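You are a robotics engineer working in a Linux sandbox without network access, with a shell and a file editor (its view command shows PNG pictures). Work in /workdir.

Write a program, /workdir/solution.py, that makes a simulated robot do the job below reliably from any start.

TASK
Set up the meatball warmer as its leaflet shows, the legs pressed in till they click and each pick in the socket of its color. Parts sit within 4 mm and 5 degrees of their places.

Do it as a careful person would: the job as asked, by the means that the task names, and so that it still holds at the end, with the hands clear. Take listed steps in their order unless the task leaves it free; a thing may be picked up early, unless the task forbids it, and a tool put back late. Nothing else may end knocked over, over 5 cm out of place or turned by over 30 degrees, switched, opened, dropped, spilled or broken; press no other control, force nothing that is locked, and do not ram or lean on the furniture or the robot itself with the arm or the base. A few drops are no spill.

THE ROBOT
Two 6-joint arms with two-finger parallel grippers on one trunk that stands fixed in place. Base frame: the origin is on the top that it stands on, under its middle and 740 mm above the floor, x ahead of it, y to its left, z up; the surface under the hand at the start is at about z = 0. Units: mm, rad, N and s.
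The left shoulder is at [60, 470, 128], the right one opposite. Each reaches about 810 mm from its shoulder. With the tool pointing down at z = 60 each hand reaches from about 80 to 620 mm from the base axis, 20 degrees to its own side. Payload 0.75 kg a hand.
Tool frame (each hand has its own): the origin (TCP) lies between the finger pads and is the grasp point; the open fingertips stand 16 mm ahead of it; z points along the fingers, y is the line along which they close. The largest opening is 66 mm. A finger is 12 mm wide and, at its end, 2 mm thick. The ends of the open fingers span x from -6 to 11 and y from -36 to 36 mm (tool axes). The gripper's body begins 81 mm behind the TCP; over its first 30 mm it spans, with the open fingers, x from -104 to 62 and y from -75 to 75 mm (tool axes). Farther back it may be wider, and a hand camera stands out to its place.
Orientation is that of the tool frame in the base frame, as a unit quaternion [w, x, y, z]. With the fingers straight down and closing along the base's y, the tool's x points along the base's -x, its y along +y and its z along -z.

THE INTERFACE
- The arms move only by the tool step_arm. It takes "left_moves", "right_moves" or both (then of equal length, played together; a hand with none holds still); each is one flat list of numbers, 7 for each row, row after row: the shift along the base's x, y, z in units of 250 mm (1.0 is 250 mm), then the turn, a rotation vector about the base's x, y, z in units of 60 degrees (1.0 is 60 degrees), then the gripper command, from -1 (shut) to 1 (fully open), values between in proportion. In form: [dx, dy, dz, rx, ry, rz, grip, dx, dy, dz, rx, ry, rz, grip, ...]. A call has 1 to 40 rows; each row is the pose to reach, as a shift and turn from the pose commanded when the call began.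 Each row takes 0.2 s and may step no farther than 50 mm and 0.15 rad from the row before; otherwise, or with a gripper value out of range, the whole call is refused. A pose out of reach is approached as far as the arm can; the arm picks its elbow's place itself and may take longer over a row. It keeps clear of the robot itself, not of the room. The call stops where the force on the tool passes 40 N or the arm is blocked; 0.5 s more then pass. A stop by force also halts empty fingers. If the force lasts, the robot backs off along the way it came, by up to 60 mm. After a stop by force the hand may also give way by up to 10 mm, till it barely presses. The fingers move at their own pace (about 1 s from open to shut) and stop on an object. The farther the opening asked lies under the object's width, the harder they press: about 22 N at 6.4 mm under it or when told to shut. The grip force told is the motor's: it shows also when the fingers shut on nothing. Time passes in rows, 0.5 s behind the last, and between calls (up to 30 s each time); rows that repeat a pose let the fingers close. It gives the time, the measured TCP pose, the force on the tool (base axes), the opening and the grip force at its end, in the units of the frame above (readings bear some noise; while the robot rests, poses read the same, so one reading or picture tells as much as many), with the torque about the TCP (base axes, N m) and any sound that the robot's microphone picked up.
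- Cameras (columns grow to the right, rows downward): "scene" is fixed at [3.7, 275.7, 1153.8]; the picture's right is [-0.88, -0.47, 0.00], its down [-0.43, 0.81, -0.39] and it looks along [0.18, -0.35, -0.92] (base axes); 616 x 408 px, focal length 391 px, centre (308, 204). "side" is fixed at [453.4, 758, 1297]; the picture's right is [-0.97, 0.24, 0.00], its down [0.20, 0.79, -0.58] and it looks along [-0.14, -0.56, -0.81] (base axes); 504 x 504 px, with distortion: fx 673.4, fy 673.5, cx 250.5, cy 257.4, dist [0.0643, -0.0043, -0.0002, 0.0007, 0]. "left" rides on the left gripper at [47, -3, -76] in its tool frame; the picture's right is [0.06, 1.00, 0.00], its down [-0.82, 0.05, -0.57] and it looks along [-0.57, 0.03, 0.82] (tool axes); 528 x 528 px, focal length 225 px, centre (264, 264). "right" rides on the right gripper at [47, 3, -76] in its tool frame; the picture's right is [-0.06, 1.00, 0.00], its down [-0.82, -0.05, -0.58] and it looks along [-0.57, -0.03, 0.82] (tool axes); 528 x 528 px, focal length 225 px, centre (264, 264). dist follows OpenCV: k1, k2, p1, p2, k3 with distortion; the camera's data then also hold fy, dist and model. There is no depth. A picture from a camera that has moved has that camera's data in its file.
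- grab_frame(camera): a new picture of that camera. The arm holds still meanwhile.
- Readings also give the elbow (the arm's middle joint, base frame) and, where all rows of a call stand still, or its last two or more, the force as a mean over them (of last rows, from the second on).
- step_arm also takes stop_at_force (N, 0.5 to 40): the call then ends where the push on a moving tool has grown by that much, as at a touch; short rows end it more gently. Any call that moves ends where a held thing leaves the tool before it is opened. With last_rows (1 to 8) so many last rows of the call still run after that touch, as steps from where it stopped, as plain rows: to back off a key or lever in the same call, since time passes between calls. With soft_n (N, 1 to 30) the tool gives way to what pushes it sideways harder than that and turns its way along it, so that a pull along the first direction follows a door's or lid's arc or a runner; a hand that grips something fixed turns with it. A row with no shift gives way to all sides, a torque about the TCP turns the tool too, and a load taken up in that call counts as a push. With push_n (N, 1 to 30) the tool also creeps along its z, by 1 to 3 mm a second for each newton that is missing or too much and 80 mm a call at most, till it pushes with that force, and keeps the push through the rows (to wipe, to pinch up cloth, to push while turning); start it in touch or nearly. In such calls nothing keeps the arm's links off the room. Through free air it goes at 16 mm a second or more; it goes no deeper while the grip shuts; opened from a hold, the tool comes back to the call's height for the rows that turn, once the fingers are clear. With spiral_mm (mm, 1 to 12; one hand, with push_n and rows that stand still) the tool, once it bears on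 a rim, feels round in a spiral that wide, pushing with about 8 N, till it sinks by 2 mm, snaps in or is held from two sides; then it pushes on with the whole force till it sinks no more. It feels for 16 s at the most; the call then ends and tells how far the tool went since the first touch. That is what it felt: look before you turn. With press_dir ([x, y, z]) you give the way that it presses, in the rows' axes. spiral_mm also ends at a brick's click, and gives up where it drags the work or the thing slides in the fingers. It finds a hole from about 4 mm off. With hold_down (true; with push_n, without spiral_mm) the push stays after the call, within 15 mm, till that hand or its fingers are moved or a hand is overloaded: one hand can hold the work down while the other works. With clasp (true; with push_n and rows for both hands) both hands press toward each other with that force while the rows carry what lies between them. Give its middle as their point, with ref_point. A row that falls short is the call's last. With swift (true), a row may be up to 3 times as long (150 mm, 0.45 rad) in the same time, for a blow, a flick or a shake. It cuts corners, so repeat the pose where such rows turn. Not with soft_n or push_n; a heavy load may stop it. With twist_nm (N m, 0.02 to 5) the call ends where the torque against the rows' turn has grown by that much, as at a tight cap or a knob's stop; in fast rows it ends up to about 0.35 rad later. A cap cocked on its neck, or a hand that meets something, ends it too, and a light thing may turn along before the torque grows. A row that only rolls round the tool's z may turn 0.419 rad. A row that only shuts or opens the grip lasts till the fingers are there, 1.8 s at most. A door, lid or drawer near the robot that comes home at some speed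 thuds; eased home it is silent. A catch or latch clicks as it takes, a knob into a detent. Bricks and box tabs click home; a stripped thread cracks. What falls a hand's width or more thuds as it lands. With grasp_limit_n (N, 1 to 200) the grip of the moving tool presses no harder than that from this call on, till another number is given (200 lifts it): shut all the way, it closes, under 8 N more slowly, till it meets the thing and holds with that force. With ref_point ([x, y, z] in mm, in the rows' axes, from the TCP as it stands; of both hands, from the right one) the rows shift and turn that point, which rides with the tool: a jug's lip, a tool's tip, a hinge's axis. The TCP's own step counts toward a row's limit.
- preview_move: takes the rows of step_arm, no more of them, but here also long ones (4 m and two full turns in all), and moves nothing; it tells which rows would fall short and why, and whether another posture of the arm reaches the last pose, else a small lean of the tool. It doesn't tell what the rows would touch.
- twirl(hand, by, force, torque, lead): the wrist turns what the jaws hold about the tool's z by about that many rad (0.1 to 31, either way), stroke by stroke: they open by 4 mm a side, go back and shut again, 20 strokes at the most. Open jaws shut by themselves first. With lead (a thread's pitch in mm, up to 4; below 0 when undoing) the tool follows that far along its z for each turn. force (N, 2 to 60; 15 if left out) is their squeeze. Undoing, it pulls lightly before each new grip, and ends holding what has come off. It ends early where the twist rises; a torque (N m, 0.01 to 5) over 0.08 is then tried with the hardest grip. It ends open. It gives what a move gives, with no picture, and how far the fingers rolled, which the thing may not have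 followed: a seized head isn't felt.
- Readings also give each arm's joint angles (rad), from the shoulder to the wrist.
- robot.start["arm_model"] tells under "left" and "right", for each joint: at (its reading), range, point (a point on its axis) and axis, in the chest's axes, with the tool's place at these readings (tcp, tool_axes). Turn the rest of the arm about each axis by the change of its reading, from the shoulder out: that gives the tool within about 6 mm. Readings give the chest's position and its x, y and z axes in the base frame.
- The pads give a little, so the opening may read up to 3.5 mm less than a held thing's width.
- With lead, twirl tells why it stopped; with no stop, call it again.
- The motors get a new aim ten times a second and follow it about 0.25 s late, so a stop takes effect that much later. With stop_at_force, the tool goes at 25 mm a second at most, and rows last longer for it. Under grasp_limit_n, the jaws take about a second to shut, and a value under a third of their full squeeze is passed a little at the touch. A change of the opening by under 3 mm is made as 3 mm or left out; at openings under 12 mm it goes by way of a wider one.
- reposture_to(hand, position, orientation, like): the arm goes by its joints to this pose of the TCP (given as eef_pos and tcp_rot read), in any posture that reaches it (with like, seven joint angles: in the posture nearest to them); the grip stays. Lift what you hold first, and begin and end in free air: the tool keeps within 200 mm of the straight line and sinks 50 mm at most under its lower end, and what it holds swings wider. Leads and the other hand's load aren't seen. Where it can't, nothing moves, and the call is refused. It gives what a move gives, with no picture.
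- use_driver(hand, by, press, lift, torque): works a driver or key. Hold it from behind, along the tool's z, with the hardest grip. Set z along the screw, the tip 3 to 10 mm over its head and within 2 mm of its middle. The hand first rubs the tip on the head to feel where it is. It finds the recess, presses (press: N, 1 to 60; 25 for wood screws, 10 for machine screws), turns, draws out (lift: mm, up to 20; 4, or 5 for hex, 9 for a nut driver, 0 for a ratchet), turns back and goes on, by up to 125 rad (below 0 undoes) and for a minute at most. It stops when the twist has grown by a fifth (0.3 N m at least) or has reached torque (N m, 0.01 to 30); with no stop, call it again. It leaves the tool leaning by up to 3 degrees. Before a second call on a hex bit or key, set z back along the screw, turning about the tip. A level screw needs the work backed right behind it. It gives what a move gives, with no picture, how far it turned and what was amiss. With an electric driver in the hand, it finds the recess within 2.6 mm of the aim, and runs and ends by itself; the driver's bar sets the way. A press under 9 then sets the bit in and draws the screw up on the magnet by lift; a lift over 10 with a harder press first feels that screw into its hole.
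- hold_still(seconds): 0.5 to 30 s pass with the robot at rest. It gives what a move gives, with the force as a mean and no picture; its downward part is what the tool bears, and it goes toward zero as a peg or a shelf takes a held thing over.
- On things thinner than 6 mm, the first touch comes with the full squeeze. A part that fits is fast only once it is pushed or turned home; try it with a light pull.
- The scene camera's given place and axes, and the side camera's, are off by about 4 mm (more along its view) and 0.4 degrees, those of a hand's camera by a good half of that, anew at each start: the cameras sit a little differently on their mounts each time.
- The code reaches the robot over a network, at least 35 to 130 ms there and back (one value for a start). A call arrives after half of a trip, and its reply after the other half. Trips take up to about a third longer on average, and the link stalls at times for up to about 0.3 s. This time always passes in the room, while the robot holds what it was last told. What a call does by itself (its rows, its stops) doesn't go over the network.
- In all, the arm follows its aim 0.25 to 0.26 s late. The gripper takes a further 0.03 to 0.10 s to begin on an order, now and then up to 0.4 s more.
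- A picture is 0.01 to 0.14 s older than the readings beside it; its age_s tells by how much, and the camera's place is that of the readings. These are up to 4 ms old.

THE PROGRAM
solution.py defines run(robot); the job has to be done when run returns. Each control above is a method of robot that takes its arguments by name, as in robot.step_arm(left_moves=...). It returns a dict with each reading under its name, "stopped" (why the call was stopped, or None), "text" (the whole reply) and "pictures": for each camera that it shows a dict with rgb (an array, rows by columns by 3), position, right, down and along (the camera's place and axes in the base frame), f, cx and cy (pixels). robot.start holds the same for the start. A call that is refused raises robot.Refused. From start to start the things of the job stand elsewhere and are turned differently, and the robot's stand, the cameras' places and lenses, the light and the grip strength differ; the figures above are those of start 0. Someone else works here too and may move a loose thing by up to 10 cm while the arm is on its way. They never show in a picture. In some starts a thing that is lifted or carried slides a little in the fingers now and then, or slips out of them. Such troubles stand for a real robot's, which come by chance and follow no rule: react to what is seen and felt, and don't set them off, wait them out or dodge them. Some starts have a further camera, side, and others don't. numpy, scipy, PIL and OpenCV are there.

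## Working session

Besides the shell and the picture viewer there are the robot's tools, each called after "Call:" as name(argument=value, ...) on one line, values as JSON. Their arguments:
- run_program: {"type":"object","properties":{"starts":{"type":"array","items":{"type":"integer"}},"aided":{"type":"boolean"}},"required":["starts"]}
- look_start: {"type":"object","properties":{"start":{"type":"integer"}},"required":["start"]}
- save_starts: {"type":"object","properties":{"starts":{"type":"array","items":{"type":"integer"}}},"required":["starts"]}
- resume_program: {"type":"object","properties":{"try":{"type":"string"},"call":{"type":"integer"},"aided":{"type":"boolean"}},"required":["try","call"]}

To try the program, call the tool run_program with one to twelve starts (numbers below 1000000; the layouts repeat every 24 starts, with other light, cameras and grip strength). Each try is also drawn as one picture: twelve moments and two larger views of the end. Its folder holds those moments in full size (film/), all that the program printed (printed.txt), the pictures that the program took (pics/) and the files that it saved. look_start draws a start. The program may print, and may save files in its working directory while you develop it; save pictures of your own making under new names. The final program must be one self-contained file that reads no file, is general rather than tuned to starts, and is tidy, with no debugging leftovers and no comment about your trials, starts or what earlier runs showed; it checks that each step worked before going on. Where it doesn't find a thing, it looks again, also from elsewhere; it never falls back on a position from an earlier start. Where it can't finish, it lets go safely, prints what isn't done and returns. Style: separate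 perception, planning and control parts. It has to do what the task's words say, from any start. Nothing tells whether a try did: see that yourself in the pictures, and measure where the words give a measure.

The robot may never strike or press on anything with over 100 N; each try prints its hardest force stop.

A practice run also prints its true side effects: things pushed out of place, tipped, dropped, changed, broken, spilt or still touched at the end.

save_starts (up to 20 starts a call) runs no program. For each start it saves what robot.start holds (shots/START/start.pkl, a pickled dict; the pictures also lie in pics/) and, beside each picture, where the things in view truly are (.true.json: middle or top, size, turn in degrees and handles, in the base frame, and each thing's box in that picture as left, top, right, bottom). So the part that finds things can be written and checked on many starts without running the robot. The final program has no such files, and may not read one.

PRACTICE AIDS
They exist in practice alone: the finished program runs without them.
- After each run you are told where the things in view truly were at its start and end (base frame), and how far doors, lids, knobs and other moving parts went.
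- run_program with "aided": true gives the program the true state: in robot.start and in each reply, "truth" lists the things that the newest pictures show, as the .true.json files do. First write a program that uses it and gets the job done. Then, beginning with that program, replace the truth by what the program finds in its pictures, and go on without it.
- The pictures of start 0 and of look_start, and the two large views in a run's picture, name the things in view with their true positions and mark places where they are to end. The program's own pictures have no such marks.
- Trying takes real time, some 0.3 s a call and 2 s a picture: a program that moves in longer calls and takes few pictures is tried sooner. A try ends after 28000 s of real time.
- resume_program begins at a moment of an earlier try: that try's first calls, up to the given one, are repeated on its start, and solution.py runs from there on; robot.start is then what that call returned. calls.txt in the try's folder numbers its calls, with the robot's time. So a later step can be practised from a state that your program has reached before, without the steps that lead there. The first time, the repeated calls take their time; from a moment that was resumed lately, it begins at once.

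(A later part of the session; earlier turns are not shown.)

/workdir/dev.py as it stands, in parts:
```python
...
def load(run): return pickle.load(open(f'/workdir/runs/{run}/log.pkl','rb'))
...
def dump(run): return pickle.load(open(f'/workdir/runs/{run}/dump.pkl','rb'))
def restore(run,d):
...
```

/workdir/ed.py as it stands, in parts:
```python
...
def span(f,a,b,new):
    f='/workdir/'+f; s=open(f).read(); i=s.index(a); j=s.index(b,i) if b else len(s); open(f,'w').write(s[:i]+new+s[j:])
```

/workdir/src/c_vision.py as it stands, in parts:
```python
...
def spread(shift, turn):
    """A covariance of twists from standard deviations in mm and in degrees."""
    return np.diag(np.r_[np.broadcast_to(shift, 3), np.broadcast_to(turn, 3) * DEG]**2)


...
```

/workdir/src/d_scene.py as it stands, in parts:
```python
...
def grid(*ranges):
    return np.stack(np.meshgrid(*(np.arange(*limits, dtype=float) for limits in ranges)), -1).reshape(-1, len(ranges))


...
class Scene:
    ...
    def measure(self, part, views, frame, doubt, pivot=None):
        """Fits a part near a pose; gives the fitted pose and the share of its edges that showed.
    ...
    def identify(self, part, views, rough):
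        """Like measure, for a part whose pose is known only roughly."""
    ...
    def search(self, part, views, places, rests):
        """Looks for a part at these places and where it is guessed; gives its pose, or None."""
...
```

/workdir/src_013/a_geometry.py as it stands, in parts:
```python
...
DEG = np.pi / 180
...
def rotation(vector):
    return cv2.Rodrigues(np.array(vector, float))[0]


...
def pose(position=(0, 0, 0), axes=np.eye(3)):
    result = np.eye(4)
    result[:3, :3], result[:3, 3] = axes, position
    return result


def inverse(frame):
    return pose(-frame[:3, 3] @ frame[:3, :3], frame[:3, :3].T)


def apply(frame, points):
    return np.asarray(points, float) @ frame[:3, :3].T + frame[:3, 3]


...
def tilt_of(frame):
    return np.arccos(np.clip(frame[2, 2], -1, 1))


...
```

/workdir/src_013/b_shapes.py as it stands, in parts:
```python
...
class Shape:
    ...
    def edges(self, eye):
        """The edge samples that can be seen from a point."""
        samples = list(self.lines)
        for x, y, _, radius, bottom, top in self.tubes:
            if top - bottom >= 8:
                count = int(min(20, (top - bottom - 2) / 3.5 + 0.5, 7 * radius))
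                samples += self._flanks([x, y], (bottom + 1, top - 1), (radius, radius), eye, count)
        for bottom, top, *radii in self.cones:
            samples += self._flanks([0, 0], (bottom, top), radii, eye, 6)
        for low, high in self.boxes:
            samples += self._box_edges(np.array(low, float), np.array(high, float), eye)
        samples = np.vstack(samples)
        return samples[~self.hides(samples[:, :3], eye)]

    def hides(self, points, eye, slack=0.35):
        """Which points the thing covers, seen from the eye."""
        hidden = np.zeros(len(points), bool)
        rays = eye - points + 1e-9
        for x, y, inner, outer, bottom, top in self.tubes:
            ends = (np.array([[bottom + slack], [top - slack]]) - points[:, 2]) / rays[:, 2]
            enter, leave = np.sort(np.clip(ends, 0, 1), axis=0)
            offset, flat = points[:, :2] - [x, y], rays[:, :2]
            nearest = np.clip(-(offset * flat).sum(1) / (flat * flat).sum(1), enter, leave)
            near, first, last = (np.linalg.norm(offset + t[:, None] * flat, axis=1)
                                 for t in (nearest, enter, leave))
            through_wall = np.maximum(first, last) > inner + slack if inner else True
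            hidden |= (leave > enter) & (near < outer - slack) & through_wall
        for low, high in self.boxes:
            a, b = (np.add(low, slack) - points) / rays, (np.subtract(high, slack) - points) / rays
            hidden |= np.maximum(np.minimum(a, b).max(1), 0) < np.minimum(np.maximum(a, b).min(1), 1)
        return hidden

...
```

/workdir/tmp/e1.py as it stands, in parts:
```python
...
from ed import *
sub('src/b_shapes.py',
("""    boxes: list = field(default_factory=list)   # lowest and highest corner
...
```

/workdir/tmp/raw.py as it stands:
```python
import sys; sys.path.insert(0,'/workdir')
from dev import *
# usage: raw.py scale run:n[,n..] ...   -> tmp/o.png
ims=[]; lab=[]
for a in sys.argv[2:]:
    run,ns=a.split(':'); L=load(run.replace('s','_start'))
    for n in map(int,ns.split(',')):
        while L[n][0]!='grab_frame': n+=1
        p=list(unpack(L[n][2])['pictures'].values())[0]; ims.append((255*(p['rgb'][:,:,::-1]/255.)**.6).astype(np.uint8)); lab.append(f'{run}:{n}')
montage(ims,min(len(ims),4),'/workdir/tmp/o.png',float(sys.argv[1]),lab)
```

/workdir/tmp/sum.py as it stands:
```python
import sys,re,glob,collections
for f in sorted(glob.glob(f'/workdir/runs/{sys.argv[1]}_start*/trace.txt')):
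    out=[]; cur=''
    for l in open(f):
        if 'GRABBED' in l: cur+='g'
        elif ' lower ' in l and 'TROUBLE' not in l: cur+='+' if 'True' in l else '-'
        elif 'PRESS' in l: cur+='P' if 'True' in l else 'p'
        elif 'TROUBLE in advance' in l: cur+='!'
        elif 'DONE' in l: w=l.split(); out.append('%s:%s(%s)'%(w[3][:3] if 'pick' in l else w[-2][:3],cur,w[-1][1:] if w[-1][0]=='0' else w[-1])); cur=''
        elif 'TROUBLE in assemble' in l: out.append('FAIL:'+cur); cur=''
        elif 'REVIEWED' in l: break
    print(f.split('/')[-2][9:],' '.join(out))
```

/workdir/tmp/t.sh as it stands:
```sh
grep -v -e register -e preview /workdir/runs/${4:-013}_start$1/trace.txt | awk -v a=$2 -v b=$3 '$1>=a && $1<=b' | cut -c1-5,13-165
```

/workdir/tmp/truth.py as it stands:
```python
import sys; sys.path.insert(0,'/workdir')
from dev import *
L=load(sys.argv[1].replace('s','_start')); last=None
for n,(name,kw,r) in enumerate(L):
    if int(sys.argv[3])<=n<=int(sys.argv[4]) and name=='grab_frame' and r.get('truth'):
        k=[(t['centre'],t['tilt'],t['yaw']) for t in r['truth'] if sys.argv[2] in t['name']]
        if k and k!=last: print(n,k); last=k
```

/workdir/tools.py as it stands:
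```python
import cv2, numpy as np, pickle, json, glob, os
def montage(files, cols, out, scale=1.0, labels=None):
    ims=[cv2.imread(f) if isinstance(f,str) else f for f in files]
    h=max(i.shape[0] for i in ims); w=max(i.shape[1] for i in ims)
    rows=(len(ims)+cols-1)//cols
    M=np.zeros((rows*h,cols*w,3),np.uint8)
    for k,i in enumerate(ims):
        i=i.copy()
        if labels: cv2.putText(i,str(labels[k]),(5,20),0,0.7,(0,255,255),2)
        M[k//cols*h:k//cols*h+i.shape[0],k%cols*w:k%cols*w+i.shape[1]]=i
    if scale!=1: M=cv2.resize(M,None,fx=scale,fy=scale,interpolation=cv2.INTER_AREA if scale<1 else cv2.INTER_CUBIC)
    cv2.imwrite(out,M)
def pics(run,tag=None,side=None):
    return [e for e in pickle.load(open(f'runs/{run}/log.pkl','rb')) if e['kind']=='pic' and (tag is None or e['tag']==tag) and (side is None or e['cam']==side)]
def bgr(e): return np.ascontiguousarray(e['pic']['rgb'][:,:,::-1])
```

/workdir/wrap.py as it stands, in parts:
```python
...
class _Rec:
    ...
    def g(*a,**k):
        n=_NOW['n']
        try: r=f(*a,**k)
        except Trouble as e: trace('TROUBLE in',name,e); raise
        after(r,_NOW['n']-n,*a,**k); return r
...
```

View /workdir/tmp/o.png

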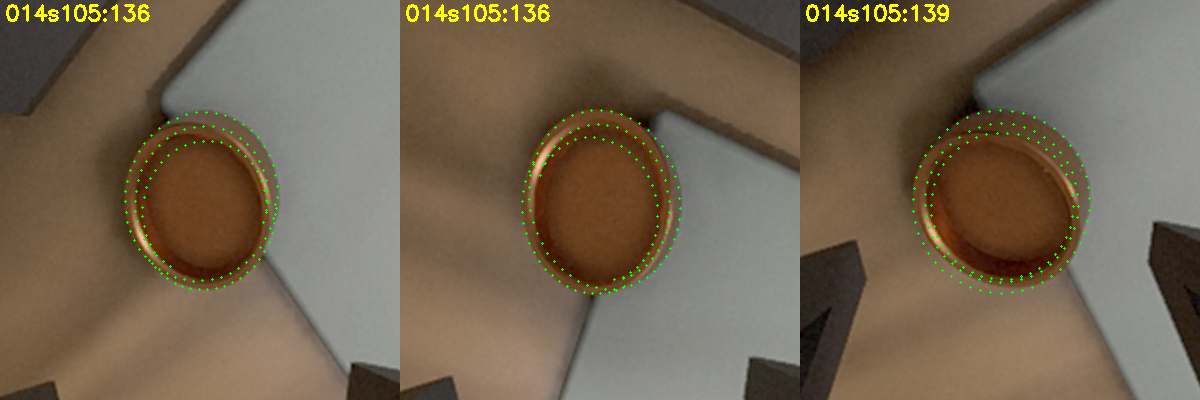

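```bash
cd /workdir; cp -r src src_014; python3 - <<'E'
import json,glob,numpy as np
for k in range(24):
    T=json.load(open(glob.glob(f'shots/{k}/pics/*scene.true.json')[0])); T=T if isinstance(T,list) else T['things']
    o=[]
    for t in T:
        n=t['name']
        if 'centre' not in t: continue
        d=min(np.hypot(t['centre'][0]-60,t['centre'][1]-s*470) for s in (1,-1))
        if any(w in n for w in ('cup','light','leg','ring','pot','lid','pick')):
            if t.get('tilt') and not 'pick' in n or 'pick' in n and abs(t['tilt']-90)>3: o.append('%s %s tilt %s'%(n,t['centre'],t['tilt']))
            elif d<165: o.append('%s near %d'%(n,d))
    print(k,o)
E
cat replay.py
```

```text
0 []
1 ['candle cup [215.0, -489.0, 14.0] tilt 21']
2 ['candle cup [236.0, -487.0, 15.0] tilt 22', 'pot ring [254.0, 391.0, 13.0] tilt 9']
3 ['candle cup [150.0, -305.0, 13.0] tilt 16', 'pot ring [233.0, 402.0, 12.0] tilt 7']
4 ['candle cup [191.0, -435.0, 15.0] tilt 22', 'pot ring [241.0, 437.0, 13.0] tilt 9']
5 ['candle cup near 135']
6 ['candle cup near 130']
7 ['candle cup near 147', 'tea light [394.0, -487.0, 18.0] tilt 31']
8 []
9 ['candle cup [213.0, -486.0, 15.0] tilt 23', 'pot ring [252.0, 383.0, 14.0] tilt 9']
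10 []
11 []
12 ['candle cup [157.0, -243.0, 12.0] tilt 14', 'candle cup [302.0, -480.0, 16.0] tilt 27']
13 ['pot ring [163.0, 291.0, 12.0] tilt 7', 'small pot [368.0, 391.0, 43.0] tilt 14']
14 ['candle cup near 138', 'candle cup [302.0, -532.0, 16.0] tilt 26', 'leg near 163']
15 ['tea light [402.0, -486.0, 18.0] tilt 32', 'pot ring [180.0, 339.0, 13.0] tilt 9']
16 ['pot ring [271.0, 392.0, 13.0] tilt 8']
17 []
18 ['candle cup near 147', 'pot ring [116.0, 279.0, 11.0] tilt 6']
19 ['candle cup [241.0, -440.0, 14.0] tilt 20']
20 ['candle cup near 147', 'pot ring [216.0, 370.0, 15.0] tilt 9']
21 ['candle cup [171.0, -232.0, 13.0] tilt 18', 'candle cup [309.0, -485.0, 15.0] tilt 24', 'pot ring [158.0, 307.0, 13.0] tilt 7']
22 ['pot ring [135.0, 203.0, 11.0] tilt 5', 'small pot [319.0, 388.0, 43.0] tilt 14']
23 ['tea light [479.0, -486.0, 18.0] tilt 32']
"""replay.py solution run last: runs the program against a try's log, keeps the states at troubles"""
import sys,pickle,os,cv2,numpy as np
cv2.setNumThreads(1)
exec(open(sys.argv[1]).read())
L=pickle.load(open(f'/workdir/runs/{sys.argv[2]}/log.pkl','rb'))
def unpack(r):
    r=dict(r)
    if r.get('pictures'): r['pictures']={k:dict(p,rgb=cv2.imdecode(p['rgb'],1)) for k,p in r['pictures'].items()}
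    return r
class End(BaseException): pass
class R:
    class Refused(Exception): pass
    def __init__(s): s.start=unpack(L[0][2]); s.n=0
    def __getattr__(s,name):
        def call(**kw):
            s.n+=1
            if s.n>int(sys.argv[3]) or s.n>=len(L): raise End
            nm,k,r=L[s.n]
            if nm!=name or any(np.shape(kw[a])!=np.shape(k[a]) or (not isinstance(k[a],str) and np.abs(np.subtract(kw[a],k[a])).max()>.02) for a in kw): print('diverged at',s.n,name,nm); raise End
            if 'refused' in r: raise s.Refused(r['refused'])
            return unpack(r)
        return call
try: _run(_Rec(R()))
except End: pass
pickle.dump(_STATES,open(f'/workdir/runs/{sys.argv[2]}/states.pkl','wb')); print(sys.argv[2],[(s['n'],s['why'][:20]) for s in _STATES][:12])
```

```bash
cd /workdir; cat > tmp/idt.py <<'E'
import sys; sys.path.insert(0,'/workdir')
from dev import *
import time
cv2.setNumThreads(1)
# identify on loose parts of earlier runs against the truth; only the leaning ones unless 'all'
runs=[r.split('/')[-2] for r in sorted(glob.glob('/workdir/runs/01[234]_start*/dump.pkl'))]
for run in runs[int(sys.argv[2])::2] if len(sys.argv)>2 else runs:
    seen=set()
    for d in dump(run):
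        if d['doubt'] is not None or d['index'] in seen or d['frame'] is None: continue
        seen.add(d['index'])
        if not any(w in d['part'] for w in ('cup','light','ring','pot','lid')): continue
        sc,p,V=restore(run,d); c=apply(d['frame'],p.kind.shape.centre); w=d['part'].split()[-1]
        T=[t for v in V for t in v.truth or [] if t['name'].split()[-1]==w and 'centre' in t]
        if not T: continue
        t=min(T,key=lambda t:np.linalg.norm(t['centre']-c))
        if t['tilt']<3 and sys.argv[1]!='all': continue
        t0=time.time(); f,m=sc.identify(p,V,d['prior'])
        print(run[:3],run[9:],d['n'],w,'tilt',t['tilt'],'| old %.2f'%d['merit'],(c-t['centre']).round(1),(d['frame'][:2,2]/DEG).round(),'| new %.2f'%m,(apply(f,p.kind.shape.centre)-t['centre']).round(1),(f[:2,2]/DEG).round(),'%.0f'%(tilt_of(f)/DEG),'%.1fs'%(time.time()-t0),flush=True)
E
export OMP_NUM_THREADS=1; time python3 tmp/idt.py lean
```

```text
012 14 131 cup tilt 26 | old 0.31 [-0.9 -0.7 -7.7] [-15.  -5.] | new 0.32 [-1.7  0.2 -3.2] [-27.  11.] 30 1.1s
012 2 134 cup tilt 22 | old 0.66 [-3.5  2.9  1.2] [  1. -22.] | new 0.69 [-3.5  2.9  1. ] [  1. -23.] 23 1.0s
012 2 465 ring tilt 9 | old 0.77 [-5.5  1.2 -0.6] [1. 9.] | new 0.77 [-5.5  1.2 -0.6] [1. 9.] 9 1.7s
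012 22 407 ring tilt 5 | old 0.72 [ 7.   0.9 -1.1] [-5.  0.] | new 0.72 [ 7.   0.9 -1.1] [-5.  0.] 5 1.6s
012 22 442 pot tilt 14 | old 0.80 [ 7.1  0.9 -0.8] [ 1. 14.] | new 0.79 [ 7.1  0.9 -0.8] [ 1. 14.] 14 2.0s
013 12 98 cup tilt 14 | old 0.57 [ 2.8 -0.5 -0.2] [-13.  -2.] | new 0.57 [ 2.8 -0.5 -0.3] [-13.  -2.] 14 0.9s
013 12 134 cup tilt 27 | old 0.57 [ 6.2  1.9 -0.1] [ -1. -26.] | new 0.57 [ 6.2  1.9 -0.1] [ -1. -26.] 27 1.0s
013 13 536 ring tilt 7 | old 0.65 [15.5  7.2  1.6] [-6. -0.] | new 0.65 [15.5  7.2  1.6] [-6. -0.] 6 1.8s
013 13 609 pot tilt 14 | old 0.73 [ 3.9 -0.1 -2.2] [ 0. 14.] | new 0.73 [ 3.9 -0.1 -2.2] [ 0. 14.] 14 1.9s
013 16 416 ring tilt 8 | old 0.65 [  9.4 -13.6   2. ] [1. 8.] | new 0.65 [  9.4 -13.6   2. ] [1. 8.] 8 1.8s
013 18 439 ring tilt 6 | old 0.58 [21.6  6.6  0.3] [-5.  0.] | new 0.58 [21.6  6.6  0.3] [-5.  0.] 5 1.8s
013 19 98 cup tilt 20 | old 0.72 [-8.8 -1.7  0.4] [  1. -18.] | new 0.72 [-8.8 -1.7  0.4] [  1. -18.] 18 1.0s
013 20 458 ring tilt 9 | old 0.77 [12.6 14.4 -3.9] [-2.  9.] | new 0.77 [12.6 14.4 -3.9] [-2.  9.] 9 1.8s
014 105 136 cup tilt 23 | old 0.52 [ 5.2 -0.6 -2. ] [-23.  10.] | new 0.52 [ 5.2 -0.6 -2. ] [-23.  10.] 26 1.0s
014 111 213 light tilt 32 | old 0.65 [-8.2 -3.3  2. ] [  1. -30.] | new 0.65 [-8.2 -3.3  2. ] [  1. -30.] 31 0.8s
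014 111 419 ring tilt 9 | old 0.81 [  3.1 -13.3   1. ] [-8.  3.] | new 0.81 [  3.1 -13.3   1. ] [-8.  3.] 8 1.2s
real	0m27.848s
user	0m26.164s
sys	0m1.391s
```

```bash
cd /workdir; cat > tmp/id2.py <<'E'
import sys; sys.path.insert(0,'/workdir')
from dev import *
for run,n in (('014_start105',136),('012_start14',131),('013_start12',134)):
    d=[d for d in dump(run) if d['n']==n and d['doubt'] is None][-1]; sc,p,V=restore(run,d); f=d['frame']; sh=p.kind.shape
    c=apply(f,sh.centre); print(run,'prior',apply(d['prior'],sh.centre),d['prior'][:2,2]/DEG,'tray-rel',apply(inverse(sc.trays[1]),c))
    R=[]
    for t in grid((-30,31,15),(-30,31,15)):
        s=pose(c,rotation(np.r_[t*DEG,0]))@pose(-sh.centre); g,m=sc.measure(p,V,s,spread(3.5,7)); R.append((m,apply(g,sh.centre),g[:2,2]/DEG))
    for r in sorted(R,key=lambda r:-r[0])[:25:2]: print('  %.2f'%r[0],r[1].round(1),r[2].round())
E
python3 tmp/id2.py
```

```text
014_start105 prior [ 217.58 -487.61   10.83] [-4.   12.39] tray-rel [-135.35 -136.08   13.29]
  0.64 [ 218.  -486.7   14.2] [  1. -23.]
  0.63 [ 218.  -486.7   14.2] [  1. -24.]
  0.62 [ 218.  -486.5   13.9] [ -0. -20.]
  0.54 [ 218.3 -486.7   13.4] [-20.   7.]
  0.53 [ 218.3 -486.7   13.5] [-20.   7.]
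  0.52 [ 218.6 -486.9   14.7] [-13.   5.]
  0.51 [ 218.6 -486.9   14.5] [-13.   6.]
  0.50 [ 217.9 -486.8   14.1] [ 6. 16.]
  0.49 [ 218.5 -486.9   13.8] [-10.   6.]
  0.48 [ 218.1 -486.7   13.8] [12. 15.]
  0.48 [ 217.7 -487.    14.2] [3. 9.]
  0.43 [ 218.7 -486.1   13.3] [16. -8.]
  0.42 [ 218.6 -486.5   11. ] [12.  6.]
012_start14 prior [ 300.29 -533.15    8.99] [-15.28  15.73] tray-rel [ -36.86 -133.82    8.51]
  0.69 [ 299.6 -533.1   15.9] [ -0. -26.]
  0.69 [ 299.6 -533.1   15.9] [ -0. -26.]
  0.69 [ 299.6 -533.1   15.9] [ -0. -26.]
  0.65 [ 299.7 -533.    15.8] [  1. -25.]
  0.40 [ 299.6 -532.7   15. ] [  5. -28.]
  0.36 [ 302.4 -531.4   12.7] [ -0. -14.]
  0.32 [ 301.7 -532.4   12.4] [-39.   3.]
  0.32 [ 300.2 -530.9   13.3] [-25.  21.]
  0.31 [ 300.3 -531.8   12.8] [-27.  11.]
  0.31 [ 301.6 -532.6    7.2] [-16.  -4.]
  0.30 [ 299.9 -532.8   14.4] [4. 3.]
  0.25 [ 300.8 -532.5    8.9] [12. 14.]
  0.22 [ 301.1 -532.     9. ] [14. 28.]
013_start12 prior [ 307.9  -478.59    9.1 ] [-15.96   4.98] tray-rel [ -35.6  -132.85   15.93]
  0.60 [ 308.1 -478.3   16.3] [  0. -28.]
  0.60 [ 308.1 -478.3   16.3] [  0. -27.]
  0.60 [ 308.1 -478.3   16.3] [  0. -28.]
  0.59 [ 308.1 -478.3   16.3] [  0. -28.]
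  0.51 [ 308.  -478.4   16.8] [  2. -26.]
  0.35 [ 309.  -477.5   14.5] [-38.  -9.]
  0.33 [ 308.6 -477.7   15.1] [-31.   7.]
  0.32 [ 307.9 -477.5   16.6] [-28. -27.]
  0.31 [ 307.7 -477.9   15.7] [-18.  11.]
  0.30 [ 308.  -476.    14.9] [-28.  17.]
  0.29 [ 309.8 -476.3   13.3] [-3. 12.]
  0.27 [ 308.1 -477.    14.4] [ 9. 15.]
  0.24 [ 308.7 -477.2   15.5] [14. 14.]
```

```bash
cd /workdir; for r in 011 012 013 014; do python3 tmp/sum.py $r | cut -c1-230; done; grep -h "TROUBLE in advance" runs/01[234]*/trace.txt | cut -c32- | sort | uniq -c | sort -rn | head -30
```

```text
0 cup:+(.49) cup:+(.46) FAIL:
1 cup:+(.47) cup:--+(.59) lig:+(.45) FAIL:
4 
0 cup:+(.09) cup:+(.12) lig:+(.57) lig:+(.39) leg:+(.86) leg:--+(.77) FAIL:+
14 cup:+(.16) cup:+(.22) lig:+(.35) lig:+(.22) leg:-+(.74) leg:+(.89) leg:+(.84) rin:+(.77) pot:-+(.28) lid:+(.37) FAIL:++ FAIL:+
17 cup:+(.29) cup:+(.24) lig:-+(.33) lig:+(.32) leg:+(.78) leg:-+(.89) FAIL:+--
2 cup:+(.05) cup:-+(.12) lig:+(.48) lig:+(.33) leg:--+(.83) leg:+(.82) leg:-+(.81) rin:-+(.84) pot:+(.32) lid:+(.37) FAIL:++--+ FAIL: FAIL:-+ FAIL: FAIL:+ FAIL:-+
22 cup:+(.19) cup:-+(.25) lig:+(.35) lig:+(.22) leg:+(.74) leg:-+(.79) leg:-+(.88) rin:+(.82) pot:-+(.44) lid:+(.27) FAIL:++ FAIL:+ FAIL: FAIL:++
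5 cup:+(.16) cup:+(.18) lig:-+(.20) lig:+(.57) FAIL:---
12 cup:g+(.25) cup:g+(.24) lig:g+(.34) lig:g+(.57) leg:g+gP(.00) leg:g+gP(.00) leg:g+gP(.00) rin:g+(.10) pot:g+(.21) lid:g+(.36) gre:g+g+(.59) yel:g+g!+g+(.84) red:g+g+(.94) FAIL:g+!g+g+!!! ora:g+(.77) blu:g+(.92)
13 cup:g+(.18) cup:g+(.17) lig:g+(.29) lig:g+(.29) leg:g+gP(.00) leg:g+g!g!g!gp(.00) leg:g+gP(.00) rin:g!+g+(.29) pot:g+(.25) lid:g+(.37) gre:g+g!+g!g+(.96) yel:g+g+(.17) red:g+g-+(.83) FAIL:g+!!!!!! ora:g+(.78) blu:g+(.25)
15 cup:g+(.22) cup:g+(.26) lig:g+(.30) FAIL:!!!!!!!
16 cup:g+(.28) cup:g+(.25) lig:g+(.37) lig:g+(.54) leg:g+gP(.00) leg:g+gP(.00) leg:g+gP(.00) rin:g+(.24) pot:g+(.24) lid:g+(.31) gre:g+g+(.70) yel:g+g+(.52) FAIL:g+g+!!!!! FAIL:g!+g+!!!!! ora:g+(.66) blu:g+(.93)
18 cup:g+(.22) cup:g+(.12) lig:g+(.18) lig:g+(.58) leg:g+gP(.00) leg:g+gP(.00) leg:g+gP(.00) rin:g+(.22) pot:g+(.46) lid:g+(.24) gre:g+g!g+(.37) yel:g!+g+g+(.93) red:g+g+g+(.84) FAIL:g+!!!!!! FAIL:g+!!!!!! blu:g+g--+g+g+(.69)
19 cup:!g+(.21) cup:g+(.15) lig:g+(.45) lig:g+(.26) leg:g+gP(.00) leg:g+gP(.00) leg:g+gP(.00) rin:g+(.21) pot:g+(.32) lid:g+(.22) gre:g+g+(.79) yel:g+g+g+(.83) red:g+g+(.31) FAIL:g+!!!!!! FAIL:g+!!!!!! blu:g+(.35)
20 cup:!g+(.19) cup:g+(.20) lig:g+(.25) lig:!g+(.34) leg:g+gP(.00) leg:g+gP(.00) leg:g+gP(.00) rin:g!g!!!!g+(.15) pot:g+(.67) lid:g+(.34) gre:g+g+(.33) yel:g+g+(.95) red:g!+g+g+(.65) FAIL:g+!!!!!! ora:g+(.61) blu:g+(.68)
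5 cup:!g+(.20) cup:g+(.23) lig:g+(.22) lig:g+(.17) leg:g+gP(.00) leg:g+gP(.00) leg:g+gP(.00) rin:g+(.25) pot:g+(.56) lid:g+(.22) gre:g+g+(.94) yel:g+g+(.89) red:g+g+g+g+(.86) FAIL:g+!!!!!! ora:g+!!!!!(.98) blu:g+(.95)
101 cup:g+(.17) cup:g+(.16) lig:g+(.21) lig:g+(.33) leg:g+gP(.00) leg:g+gP(.00) leg:g+gP(.00) rin:g+(.18) pot:g+(.32) lid:g+(.26) gre:g+g+(.33) yel:g+g+(.39) red:g+g+(.58) whi:g+(.37) ora:g+(.45) blu:g+(.41)
105 cup:g+(.13) FAIL:!!!!!!!
106 cup:g+(.13) cup:g+(.24) lig:g+(.38) lig:g+(.30) leg:g+gP(.00) leg:g+gP(.00) leg:g+gP(.00) rin:g-+(.24) pot:g+(.17) lid:g+(.48) gre:g+g+(.41) yel:g+g+(.48) red:g+g+(.53) whi:g+(.41) ora:g+(.35) blu:g+(.19)
111 cup:g+(.16) cup:g+(.25) lig:g+(.38) lig:g+(.61) leg:g+gP(.00) leg:g+gP(.00) leg:g+gP(.00) rin:g-+(.26) pot:g+(.46) lid:g+(.28) gre:g+g+(.31) yel:g+g+(.24) red:g+g+(.44) whi:g+(.34) ora:g+(.46) blu:g+(.37)
     24 no arm gets to a viewpoint
     14 the white pick is nowhere to be seen
     11 the orange pick is not seen clearly
     10 the right arm finds no way
      7 the tea light is nowhere to be seen
      6 no grasp takes the orange pick to its place
      5 the left arm finds no way
      5 no grasp takes the red pick to its place
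      3 the pot ring is nowhere to be seen
      2 the fingers missed the candle cup
      1 the tea light has been moved
      1 the right arm was stopped (stopped in row 9 (right hand): the force on the tool passed its limit at 40 N (the readings are from after the stop); the commanded pose is now the measured one)
      1 the right arm was stopped (stopped in row 3 (right hand): the held thing left the tool; the commanded pose is now the measured one)
      1 the right arm was stopped (stopped in row 11 (right hand): the force on the tool passed its limit at 40 N (the readings are from after the stop); the commanded pose is now the measured one)
      1 the right arm was stopped (out of reach)
      1 the left arm was stopped (stopped in row 6 (left hand): the held thing left the tool; the commanded pose is now the measured one)
      1 the left arm was stopped (stopped in row 4 (left hand): the held thing left the tool; the commanded pose is now the measured one)
      1 no grasp takes the white pick to its place
```

```bash
cd /workdir; grep -n -B4 -A1 "step_arm.*left the tool" runs/01[1234]*/trace.txt | grep -v register | cut -c1-220; grep -h "slid\|slip" runs/01[234]*/printed.txt | sort | uniq -c | head
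```

```text
runs/012_start14/trace.txt-251- 412  596.1       measure leg 1 merit 0.27 moved [ 0.1 -0.2 -0.1] [-0.2 -0.3  0. ]
runs/012_start14/trace.txt-252- 412  596.1       measure leg 1 merit 0.60 moved [  1.5   1.5 -10.6] [ 0.  -5.2 -0. ]
runs/012_start14/trace.txt-253- 412  596.1     load [-0.1  0.   9.7 -0.1 -5.4 -0. ] width 13.90 q [ 0.8  0.4  1.5 -0.   1.1  0.1]
runs/012_start14/trace.txt:254: 413  598.8 step_arm stops so far: 1, the hardest at 41 N|stopped in row 5 (right hand): the held thing left the tool; the commanded pose is now the measured one
runs/012_start14/trace.txt-255- 413  598.8 TROUBLE in home_in the right arm was stopped (stopped in row 5 (right hand): the held thing left the tool; the commanded pose is now the measured one)
--
runs/012_start14/trace.txt-354- 497  714.0       measure leg 1 merit 0.31 moved [0.5 0.3 1. ] [0.3 1.8 0. ]
runs/012_start14/trace.txt-355- 497  714.0       measure leg 1 merit 0.38 moved [-2.9 -2.7 -6.4] [  0.3 -26.4   0. ]
runs/012_start14/trace.txt-356- 497  714.0     load [  7.9   0.1   3.9  -0.4 -26.6  -0.1] width 5.90 q [ 0.9  0.1  1.9 -0.   0.9  0.2]
runs/012_start14/trace.txt:357: 498  719.9 step_arm stops so far: 1, the hardest at 41 N|stopped in row 23 (right hand): the held thing left the tool; the commanded pose is now the measured one
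runs/012_start14/trace.txt-358- 498  719.9 TROUBLE in home_in the right arm was stopped (stopped in row 23 (right hand): the held thing left the tool; the commanded pose is now the measured one)
--
runs/012_start17/trace.txt-198- 431  637.8       measure leg 1 merit 0.49 moved [ 0.5  0.1 -0.1] [-0.4 -0.6  0. ]
runs/012_start17/trace.txt-199- 431  637.8       measure leg 1 merit 0.49 moved [ 0.5  0.2 -0.7] [-0.7 -0.3  0. ]
runs/012_start17/trace.txt-200- 431  637.8     load [ 5.   0.1 11.2  1.2  8.1 -0.2] width 5.70 q [ 1.   0.2  1.7  0.1  0.8 -0. ]
runs/012_start17/trace.txt:201: 435  643.6 step_arm stopped in row 1 (right hand): the held thing left the tool; the commanded pose is now the measured one
runs/012_start17/trace.txt-202- 435  643.6 TROUBLE in home_in the right arm was stopped (stopped in row 1 (right hand): the held thing left the tool; the commanded pose is now the measured one)
--
runs/012_start2/trace.txt-200- 433  609.5       measure leg 1 merit 0.47 moved [ 0.2 -0.4  0.3] [-0.2  2.6  0. ]
runs/012_start2/trace.txt-201- 433  609.5       measure leg 1 merit 0.55 moved [  1.4   3.  -11.1] [-0.6 -5.6 -0.1]
runs/012_start2/trace.txt-202- 433  609.5     load [-0.3  0.3 10.7  0.5 -5.6 -0.4] width 13.90 q [ 1.   0.2  1.8 -0.   1.  -0.1]
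runs/012_start2/trace.txt:203: 434  612.1 step_arm stopped in row 5 (right hand): the held thing left the tool; the commanded pose is now the measured one
runs/012_start2/trace.txt-204- 434  612.1 TROUBLE in home_in the right arm was stopped (stopped in row 5 (right hand): the held thing left the tool; the commanded pose is now the measured one)
--
runs/013_start13/trace.txt-160- 353  498.7       measure leg 1 merit 0.74 moved [-0.   0.1  0. ] [ 0. -0. -0.]
runs/013_start13/trace.txt-161- 358  504.2     home_in 4 [0.3 0.2 3.3] [-0.1 -0.3  0. ]
runs/013_start13/trace.txt-162- 361  507.4   GRABBED leg width 5.80 in hand [ 0.4 -0.4 -0.2 -0.2  0.2  0.3]
runs/013_start13/trace.txt-163- 367  514.8 step_arm heard: snap
runs/013_start13/trace.txt:164: 370  518.5 step_arm stopped in row 3 (right hand): the held thing left the tool; the commanded pose is now the measured one
runs/013_start13/trace.txt-165- 370  518.5 TROUBLE in press the right arm was stopped (stopped in row 3 (right hand): the held thing left the tool; the commanded pose is now the measured one)
--
runs/013_start20/trace.txt-232- 468  641.3   GRABBED pot ring width 16.40 in hand [-0.3 -0.1 -0.3 -0.1  0.   0.9]
runs/013_start20/trace.txt-233- 470  643.1       measure pot ring 1 merit 0.72 moved [ 1.  -0.3 -3.1] [-2.6 -0.4 -2.5]
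runs/013_start20/trace.txt-234- 470  643.1       measure pot ring 1 merit 0.72 moved [ 1.  -0.4 -3. ] [-2.7 -0.2 -2.7]
runs/013_start20/trace.txt-235- 470  643.1     load [ 1.3  0.2  0.4  2.9 -0.4  2.9] width 16.40 q [-0.6 -0.3  2.6  0.1  0.8 -1.4]
runs/013_start20/trace.txt:236: 472  645.8 step_arm stopped in row 6 (left hand): the held thing left the tool; the commanded pose is now the measured one
runs/013_start20/trace.txt-237- 472  645.8 TROUBLE in travel the left arm was stopped (stopped in row 6 (left hand): the held thing left the tool; the commanded pose is now the measured one)
--
runs/013_start20/trace.txt-254- 505  705.3       measure pot ring 1 merit 0.26 moved [ 0.4  2.1 -1.5] [-0.9 -1.9  0.9]
runs/013_start20/trace.txt-255- 505  705.3       measure pot ring 1 merit 0.27 moved [ 1.1  2.3 -2.1] [-0.8 -8.9 -1.5]
runs/013_start20/trace.txt-256- 505  705.3     load [ 2.1  0.2 -0.6  3.9 -0.8  2.5] width 16.80 q [-1.   0.5  1.2 -0.3  1.3  1. ]
runs/013_start20/trace.txt:257: 506  707.6 step_arm stopped in row 4 (left hand): the held thing left the tool; the commanded pose is now the measured one
runs/013_start20/trace.txt-258- 506  707.6 TROUBLE in home_in the left arm was stopped (stopped in row 4 (left hand): the held thing left the tool; the commanded pose is now the measured one)
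```

```bash
cd /workdir; for f in runs/01[34]*/trace.txt; do echo $f $(grep "    load" $f | python3 -c "
import sys,re,numpy as np
o=[]
for l in sys.stdin:
    v=np.array(re.search(r'\[(.*?)\]',l).group(1).split(),float)
    if np.abs(v[:3]).max()>3.5 or np.abs(v[3:]).max()>6: o.append(l.split()[0]+':'+','.join('%.0f'%x for x in v))
print(' '.join(o[:14]))"); done | cut -c1-330
```

```text
runs/013_start12/trace.txt 840:2,-0,1,1,-11,0 847:2,-0,2,1,-11,1
runs/013_start13/trace.txt 961:-5,0,-0,-0,0,-0 965:-5,0,-0,-0,0,-0 973:-5,0,-1,-0,3,-1
runs/013_start15/trace.txt
runs/013_start16/trace.txt 761:1,-0,-2,0,14,-0 1098:2,-0,2,1,-14,0
runs/013_start18/trace.txt 1430:-2,-0,4,0,-3,0 1450:-2,-0,3,0,7,0
runs/013_start19/trace.txt 897:1,-0,2,0,-10,-0 901:1,-0,2,-0,-7,-0
runs/013_start20/trace.txt
runs/013_start5/trace.txt
runs/014_start101/trace.txt
runs/014_start105/trace.txt
runs/014_start106/trace.txt 500:1,1,4,-1,-0,0 503:1,1,4,-1,-0,0
runs/014_start111/trace.txt
```

```bash
cd /workdir; bash tmp/t.sh 20 455 520; python3 tmp/truth.py 013s20 ring 440 620; grep -h "GRABBED pot ring" -A4 runs/01[34]*/trace.txt | grep -e GRABBED -e load | cut -c13-120
```

```text
 458       measure pot ring 2 merit 0.77 moved [-1.2 -0.1  0.1] [ 0.1 -0.4 -0.2]
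 458       colour 0.89
 458 LOCATED pot ring left [-120.9  427.5    7.9] tilt [-2.   8.6] yaw 36.85
 458   plan left 2.93 grasp 22 to [344.4 -48.   84.8] [0. 0. 1.] q [-0.6 -0.3  2.6  0.1  0.7 -1.4]
 461       measure pot ring 3 merit 0.74 moved [ 0.1 -0.   0.4] [0.5 0.3 0. ]
 461       measure pot ring 1 merit 0.76 moved [ 0.1 -0.3  0.4] [-0.1  0.4 -0.1]
 465     home_in 3 [ 0.3 -0.2  2.1] [ 0.1 -0.  -0.1]
 468   GRABBED pot ring width 16.40 in hand [-0.3 -0.1 -0.3 -0.1  0.   0.9]
 470       measure pot ring 1 merit 0.72 moved [ 1.  -0.3 -3.1] [-2.6 -0.4 -2.5]
 470       measure pot ring 1 merit 0.72 moved [ 1.  -0.4 -3. ] [-2.7 -0.2 -2.7]
 470     load [ 1.3  0.2  0.4  2.9 -0.4  2.9] width 16.40 q [-0.6 -0.3  2.6  0.1  0.8 -1.4]
 472 step_arm stopped in row 6 (left hand): the held thing left the tool; the commanded pose is now the measured one
 472 TROUBLE in travel the left arm was stopped (stopped in row 6 (left hand): the held thing left the tool; the commanded pose is now the measured one)
 472 TROUBLE in put the left arm was stopped (stopped in row 6 (left hand): the held thing left the tool; the commanded pose is now the measured one)
 472 TROUBLE in advance the left arm was stopped (stopped in row 6 (left hand): the held thing left the tool; the commanded pose is now the measured one)
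 476   RECOVERED 4
 483   SEARCH pot ring 2 (array([229.9, 386.4,   9.6]), array([-0. ,  0.1,  1. ]))
 489       measure pot ring 2 merit 0.78 moved [-0.3 -0.2  1.5] [-1.  -0.3 -0.2]
 489       colour 0.89
 489 LOCATED pot ring left [-120.1  429.4    7.9] tilt [-1.4  8.5] yaw 35.53
 489   plan left 3.08 grasp 23 to [344.4 -48.   84.8] [0. 0. 1.] q [-0.8 -0.3  2.6  0.4  0.7 -1.8]
 492       measure pot ring 3 merit 0.72 moved [-0.  -0.1  0.4] [0.4 0.1 0. ]
 492       measure pot ring 1 merit 0.74 moved [-0.  -0.6  0.8] [-0.1  0.6 -0.2]
 496     home_in 3 [ 0.3 -0.5  2.6] [0.2 0.1 0. ]
 499   GRABBED pot ring width 16.40 in hand [ 0.8 -0.  -0.6  0.2  0.2  1.2]
 501       measure pot ring 1 merit 0.71 moved [ 1.4 -0.2 -2.8] [-2.9 -1.  -2.5]
 501       measure pot ring 1 merit 0.72 moved [ 1.4 -0.2 -2.7] [-3.1 -1.  -2.6]
 501     load [ 2.1  0.2 -0.6  3.9 -0.8  2.5] width 16.40 q [-0.8 -0.3  2.6  0.4  0.8 -1.8]
 505       measure pot ring 1 merit 0.26 moved [ 0.4  2.1 -1.5] [-0.9 -1.9  0.9]
 505       measure pot ring 1 merit 0.27 moved [ 1.1  2.3 -2.1] [-0.8 -8.9 -1.5]
 505     load [ 2.1  0.2 -0.6  3.9 -0.8  2.5] width 16.80 q [-1.   0.5  1.2 -0.3  1.3  1. ]
 506 step_arm stopped in row 4 (left hand): the held thing left the tool; the commanded pose is now the measured one
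 506 TROUBLE in home_in the left arm was stopped (stopped in row 4 (left hand): the held thing left the tool; the commanded pose is now the measured one)
 506 TROUBLE in put the left arm was stopped (stopped in row 4 (left hand): the held thing left the tool; the commanded pose is now the measured one)
 506 TROUBLE in advance the left arm was stopped (stopped in row 4 (left hand): the held thing left the tool; the commanded pose is now the measured one)
 510   RECOVERED 4
 517   SEARCH pot ring 2 None
455 [([216.0, 370.0, 15.0], 9, -173.0)]
470 [([216.0, 371.0, 30.0], 11, -175.0)]
480 [([217.0, 372.0, 15.0], 9, -174.0)]
492 [([217.0, 372.0, 15.0], 8, -174.0)]
501 [([217.0, 372.0, 30.0], 11, -176.0)]
505 [([328.0, -29.0, 90.0], 15, 33.0)]
514 [([339.0, -34.0, 71.0], 35, 44.0)]
  GRABBED pot ring width 17.00 in hand [-0.6  0.  -1.   0.2 -0.1  0.3]
    load [-0.5  0.6 -1.2 -0.1 -0.1 -1.2] width 16.90 q [-0.2 -0.3  2.6 -0.1  0.7  0.2]
  GRABBED pot ring width 17.90 in hand [-0.7 -0.  -0.6 -0.   0.2 -0.2]
    load [ 0.2  0.4 -1.   0.1  0.7 -0. ] width 17.90 q [-1.1 -0.1  2.4 -0.2  1.   2.3]
  GRABBED pot ring width 16.60 in hand [ 0.5  0.  -0.4 -0.  -0.  -0.2]
    load [ 0.7  0.7  0.3 -0.6 -0.1 -2.5] width 16.60 q [-0.7 -0.2  2.5 -0.5  0.8  1.8]
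  GRABBED pot ring width 16.50 in hand [ 0.1  0.  -0.1  0.   0.1 -0.2]
    load [ 0.4  0.1 -0.5 -0.6  0.1 -2.8] width 16.50 q [ 0.  -0.2  2.5 -0.4  0.8  1. ]
  GRABBED pot ring width 16.40 in hand [-1.2 -0.1 -0.4 -0.2 -0.1  0.6]
    load [-1.8  0.7 -0.7  0.2 -0.2  3.6] width 16.40 q [-1.  -0.4  2.7 -0.   0.7  0.3]
  GRABBED pot ring width 17.20 in hand [-0.8  0.1 -1.4  0.2 -0.4 -0.5]
    load [-1.3 -0.  -1.4 -0.2 -0.5 -0.9] width 17.20 q [ 0.  -0.2  2.5 -0.2  0.8  1.2]
  GRABBED pot ring width 16.40 in hand [-0.3 -0.1 -0.3 -0.1  0.   0.9]
    load [ 1.3  0.2  0.4  2.9 -0.4  2.9] width 16.40 q [-0.6 -0.3  2.6  0.1  0.8 -1.4]
  GRABBED pot ring width 16.40 in hand [ 0.8 -0.  -0.6  0.2  0.2  1.2]
    load [ 2.1  0.2 -0.6  3.9 -0.8  2.5] width 16.40 q [-0.8 -0.3  2.6  0.4  0.8 -1.8]
  GRABBED pot ring width 16.40 in hand [ 0.2 -0.  -1.5  0.1  0.4  0.8]
    load [-0.1  0.2 -1.6  0.1  0.5  2. ] width 16.40 q [ 0.8  0.6  1.2  0.7  1.5 -0.5]
  GRABBED pot ring width 16.70 in hand [-0.2 -0.1 -0.2 -0.3  0.  -0.3]
    load [ 0.2 -0.3 -0.3 -0.1 -0.2 -2.1] width 16.70 q [-0.9 -0.3  2.6  0.1  0.7 -0.6]
  GRABBED pot ring width 16.30 in hand [-0.1  0.1 -1.   0.2  0.1 -0.2]
    load [-0.5 -0.6 -0.6 -0.1  0.1 -2.7] width 16.30 q [-0.8 -0.3  2.6  0.1  0.8 -0.6]
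  GRABBED pot ring width 17.90 in hand [-0.4 -0.1 -0.9 -0.3 -0.3  0.1]
    load [-0.2  0.6 -0.8 -0.2 -0.3  0.2] width 17.80 q [-0.2 -0.2  2.4 -0.2  0.8  1.2]
  GRABBED pot ring width 16.60 in hand [-0.4 -0.2 -1.9 -0.5 -0.4  0.5]
    load [-0.5 -0.  -1.8  0.  -0.3  2.5] width 16.60 q [-0.9 -0.3  2.5 -0.1  0.8  1.9]
```

```bash
cd /workdir; python3 tmp/raw.py 0.7 013s20:461,470,501,505; cat runs/013_start20/printed.txt | cut -c1-200 | head -20
```

```text
Trying again, as the right arm finds no way.
Trying again, as the tea light has been moved.
Trying again, as the left arm was stopped (stopped in row 6 (left hand): the held thing left the tool; the commanded pose is now the measured one).
Trying again, as the left arm was stopped (stopped in row 4 (left hand): the held thing left the tool; the commanded pose is now the measured one).
Trying again, as the pot ring is nowhere to be seen.
Trying again, as the pot ring is nowhere to be seen.
Trying again, as the pot ring is nowhere to be seen.
Trying again, as the right arm finds no way.
Trying again, as the white pick is nowhere to be seen.
Trying again, as the white pick is nowhere to be seen.
Trying again, as the white pick is nowhere to be seen.
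Trying again, as the white pick is nowhere to be seen.
Trying again, as the white pick is nowhere to be seen.
Trying again, as the white pick is nowhere to be seen.
Not done, as not in place: white pick.
```

View /workdir/tmp/o.png

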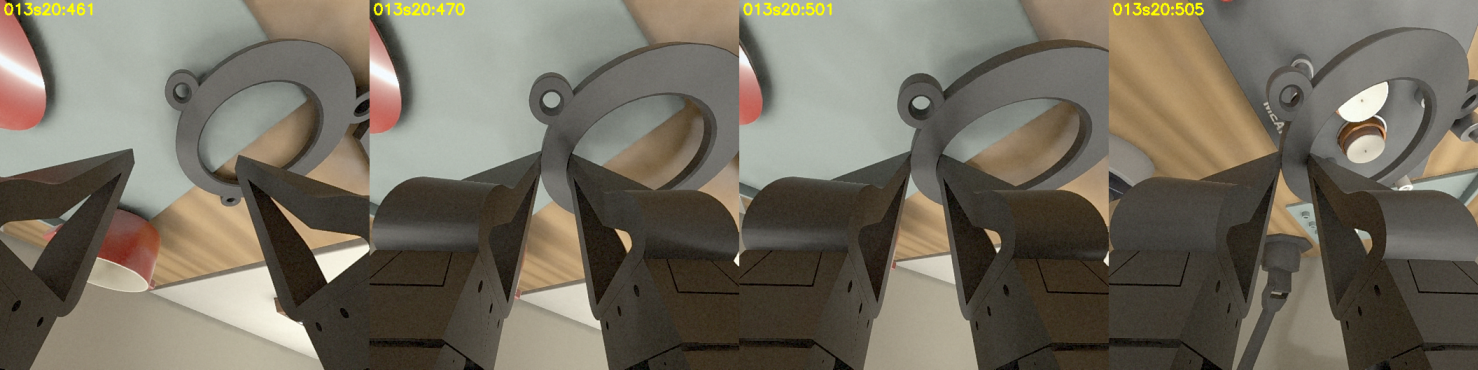

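```bash
cd /workdir; export OMP_NUM_THREADS=1 OPENBLAS_NUM_THREADS=1; python3 -m cProfile -o tmp/prof tmp/mem.py 014_start105 >/dev/null; python3 - <<'E'
import pstats
p=pstats.Stats('/workdir/tmp/prof'); p.strip_dirs().sort_stats('cumtime').print_stats(32)
E
```

```text
Sat Dec 26 19:50:35 2026    /workdir/tmp/prof

         120716013 function calls (120555946 primitive calls) in 240.759 seconds

   Ordered by: cumulative time
   List reduced from 2705 to 32 due to restriction <32>

   ncalls  tottime  percall  cumtime  percall filename:lineno(function)
    520/1    0.060    0.000  240.849  240.849 {built-in method builtins.exec}
        1    0.018    0.018  240.849  240.849 mem.py:1(<module>)
        1    0.003    0.003  239.823  239.823 <string>:1645(prepare)
       16    0.002    0.000  221.117   13.820 <string>:966(search)
       62    0.006    0.000  193.430    3.120 <string>:924(identify)
      302    0.197    0.001  188.069    0.623 <string>:582(track)
      284    0.007    0.000  180.236    0.635 <string>:913(measure)
170728/27612    0.059    0.000  179.759    0.007 {built-in method builtins.max}
      123    0.000    0.000  175.659    1.428 <string>:820(best_fit)
      970    0.854    0.001  150.642    0.155 <string>:547(refine)
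    31130    3.586    0.000  131.309    0.004 <string>:489(match)
      248    0.001    0.000  114.742    0.463 <string>:932(<genexpr>)
   366689   33.416    0.000  106.215    0.000 <string>:235(hides)
    36919    1.738    0.000  101.180    0.003 <string>:443(sees)
      135    0.001    0.000   60.915    0.451 <string>:940(<genexpr>)
     2127   13.165    0.006   60.537    0.028 <string>:565(rough_scores)
    45725    0.795    0.000   49.884    0.001 <string>:481(outline)
    45725    1.107    0.000   43.936    0.001 <string>:221(edges)
  5012756   14.250    0.000   40.567    0.000 <string>:244(<genexpr>)
  4251769   15.024    0.000   31.880    0.000 _linalg.py:2623(norm)
   447036   23.522    0.000   26.884    0.000 <string>:430(project)
       16    0.052    0.003   26.599    1.662 <string>:1016(_suspects)
  7557630   23.559    0.000   23.559    0.000 {method 'reduce' of 'numpy.ufunc' objects}
  3130573    3.840    0.000   17.824    0.000 fromnumeric.py:2241(clip)
   306319    3.506    0.000   17.422    0.000 <string>:196(edge_line)
    71666    2.251    0.000   16.937    0.000 <string>:282(_flanks)
      338    0.005    0.000   15.714    0.046 <string>:1033(<genexpr>)
    74604    2.044    0.000   14.880    0.000 <string>:520(linearise)
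       78    0.023    0.000   14.685    0.188 <string>:1037(_likeliest)
      825    0.017    0.000   14.576    0.018 <string>:996(showing)
28012/27522    0.277    0.000   14.313    0.001 {built-in method builtins.sum}
  3159602    2.011    0.000   14.095    0.000 fromnumeric.py:51(_wrapfunc)
```

```bash
cd /workdir; cat ed.py; python3 - <<'E'
from ed import *
span('src/b_shapes.py','        for x, y, inner, outer, bottom, top in self.tubes:\n            ends','        for low, high in self.boxes:\n            a, b','''        if self.tubes:
            x, y, inner, outer, bottom, top = np.array(self.tubes).T[..., None]
            ends = ((np.array([bottom + slack, top - slack]) - points[:, 2]) / rays[:, 2]).clip(0, 1)
            enter, leave = np.minimum(*ends), np.maximum(*ends)
            x, y, dx, dy = points[:, 0] - x, points[:, 1] - y, rays[:, 0], rays[:, 1]
            nearest = (-(x * dx + y * dy) / (dx * dx + dy * dy)).clip(enter, leave)
            near, first, last = (np.hypot(x + t * dx, y + t * dy) for t in (nearest, enter, leave))
            through_wall = (np.maximum(first, last) > inner + slack) | (inner == 0)
            hidden |= ((leave > enter) & (near < outer - slack) & through_wall).any(0)
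''')
E
sed -n 50,75p src/b_shapes.py
```

```text
def sub(f,*pairs):
    f='/workdir/'+f; s=open(f).read()
    for a,b in pairs:
        assert a in s,(f,a); s=s.replace(a,b)
    open(f,'w').write(s)
def span(f,a,b,new):
    f='/workdir/'+f; s=open(f).read(); i=s.index(a); j=s.index(b,i) if b else len(s); open(f,'w').write(s[:i]+new+s[j:])
            samples += self._box_edges(np.array(low, float), np.array(high, float), eye)
        samples = np.vstack(samples)
        return samples[~self.hides(samples[:, :3], eye)]

    def hides(self, points, eye, slack=0.35):
        """Which points the thing covers, seen from the eye."""
        hidden = np.zeros(len(points), bool)
        rays = eye - points + 1e-9
        if self.tubes:
            x, y, inner, outer, bottom, top = np.array(self.tubes).T[..., None]
            ends = ((np.array([bottom + slack, top - slack]) - points[:, 2]) / rays[:, 2]).clip(0, 1)
            enter, leave = np.minimum(*ends), np.maximum(*ends)
            x, y, dx, dy = points[:, 0] - x, points[:, 1] - y, rays[:, 0], rays[:, 1]
            nearest = (-(x * dx + y * dy) / (dx * dx + dy * dy)).clip(enter, leave)
            near, first, last = (np.hypot(x + t * dx, y + t * dy) for t in (nearest, enter, leave))
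            through_wall = (np.maximum(first, last) > inner + slack) | (inner == 0)
            hidden |= ((leave > enter) & (near < outer - slack) & through_wall).any(0)
        for low, high in self.boxes:
            a, b = (np.add(low, slack) - points) / rays, (np.subtract(high, slack) - points) / rays
            hidden |= np.maximum(np.minimum(a, b).max(1), 0) < np.minimum(np.maximum(a, b).min(1), 1)
        return hidden

    def distance(self, points):
        """How far each point is from the thing; below zero inside it."""
        gaps = []
        for x, y, inner, outer, bottom, top in self.tubes:
```

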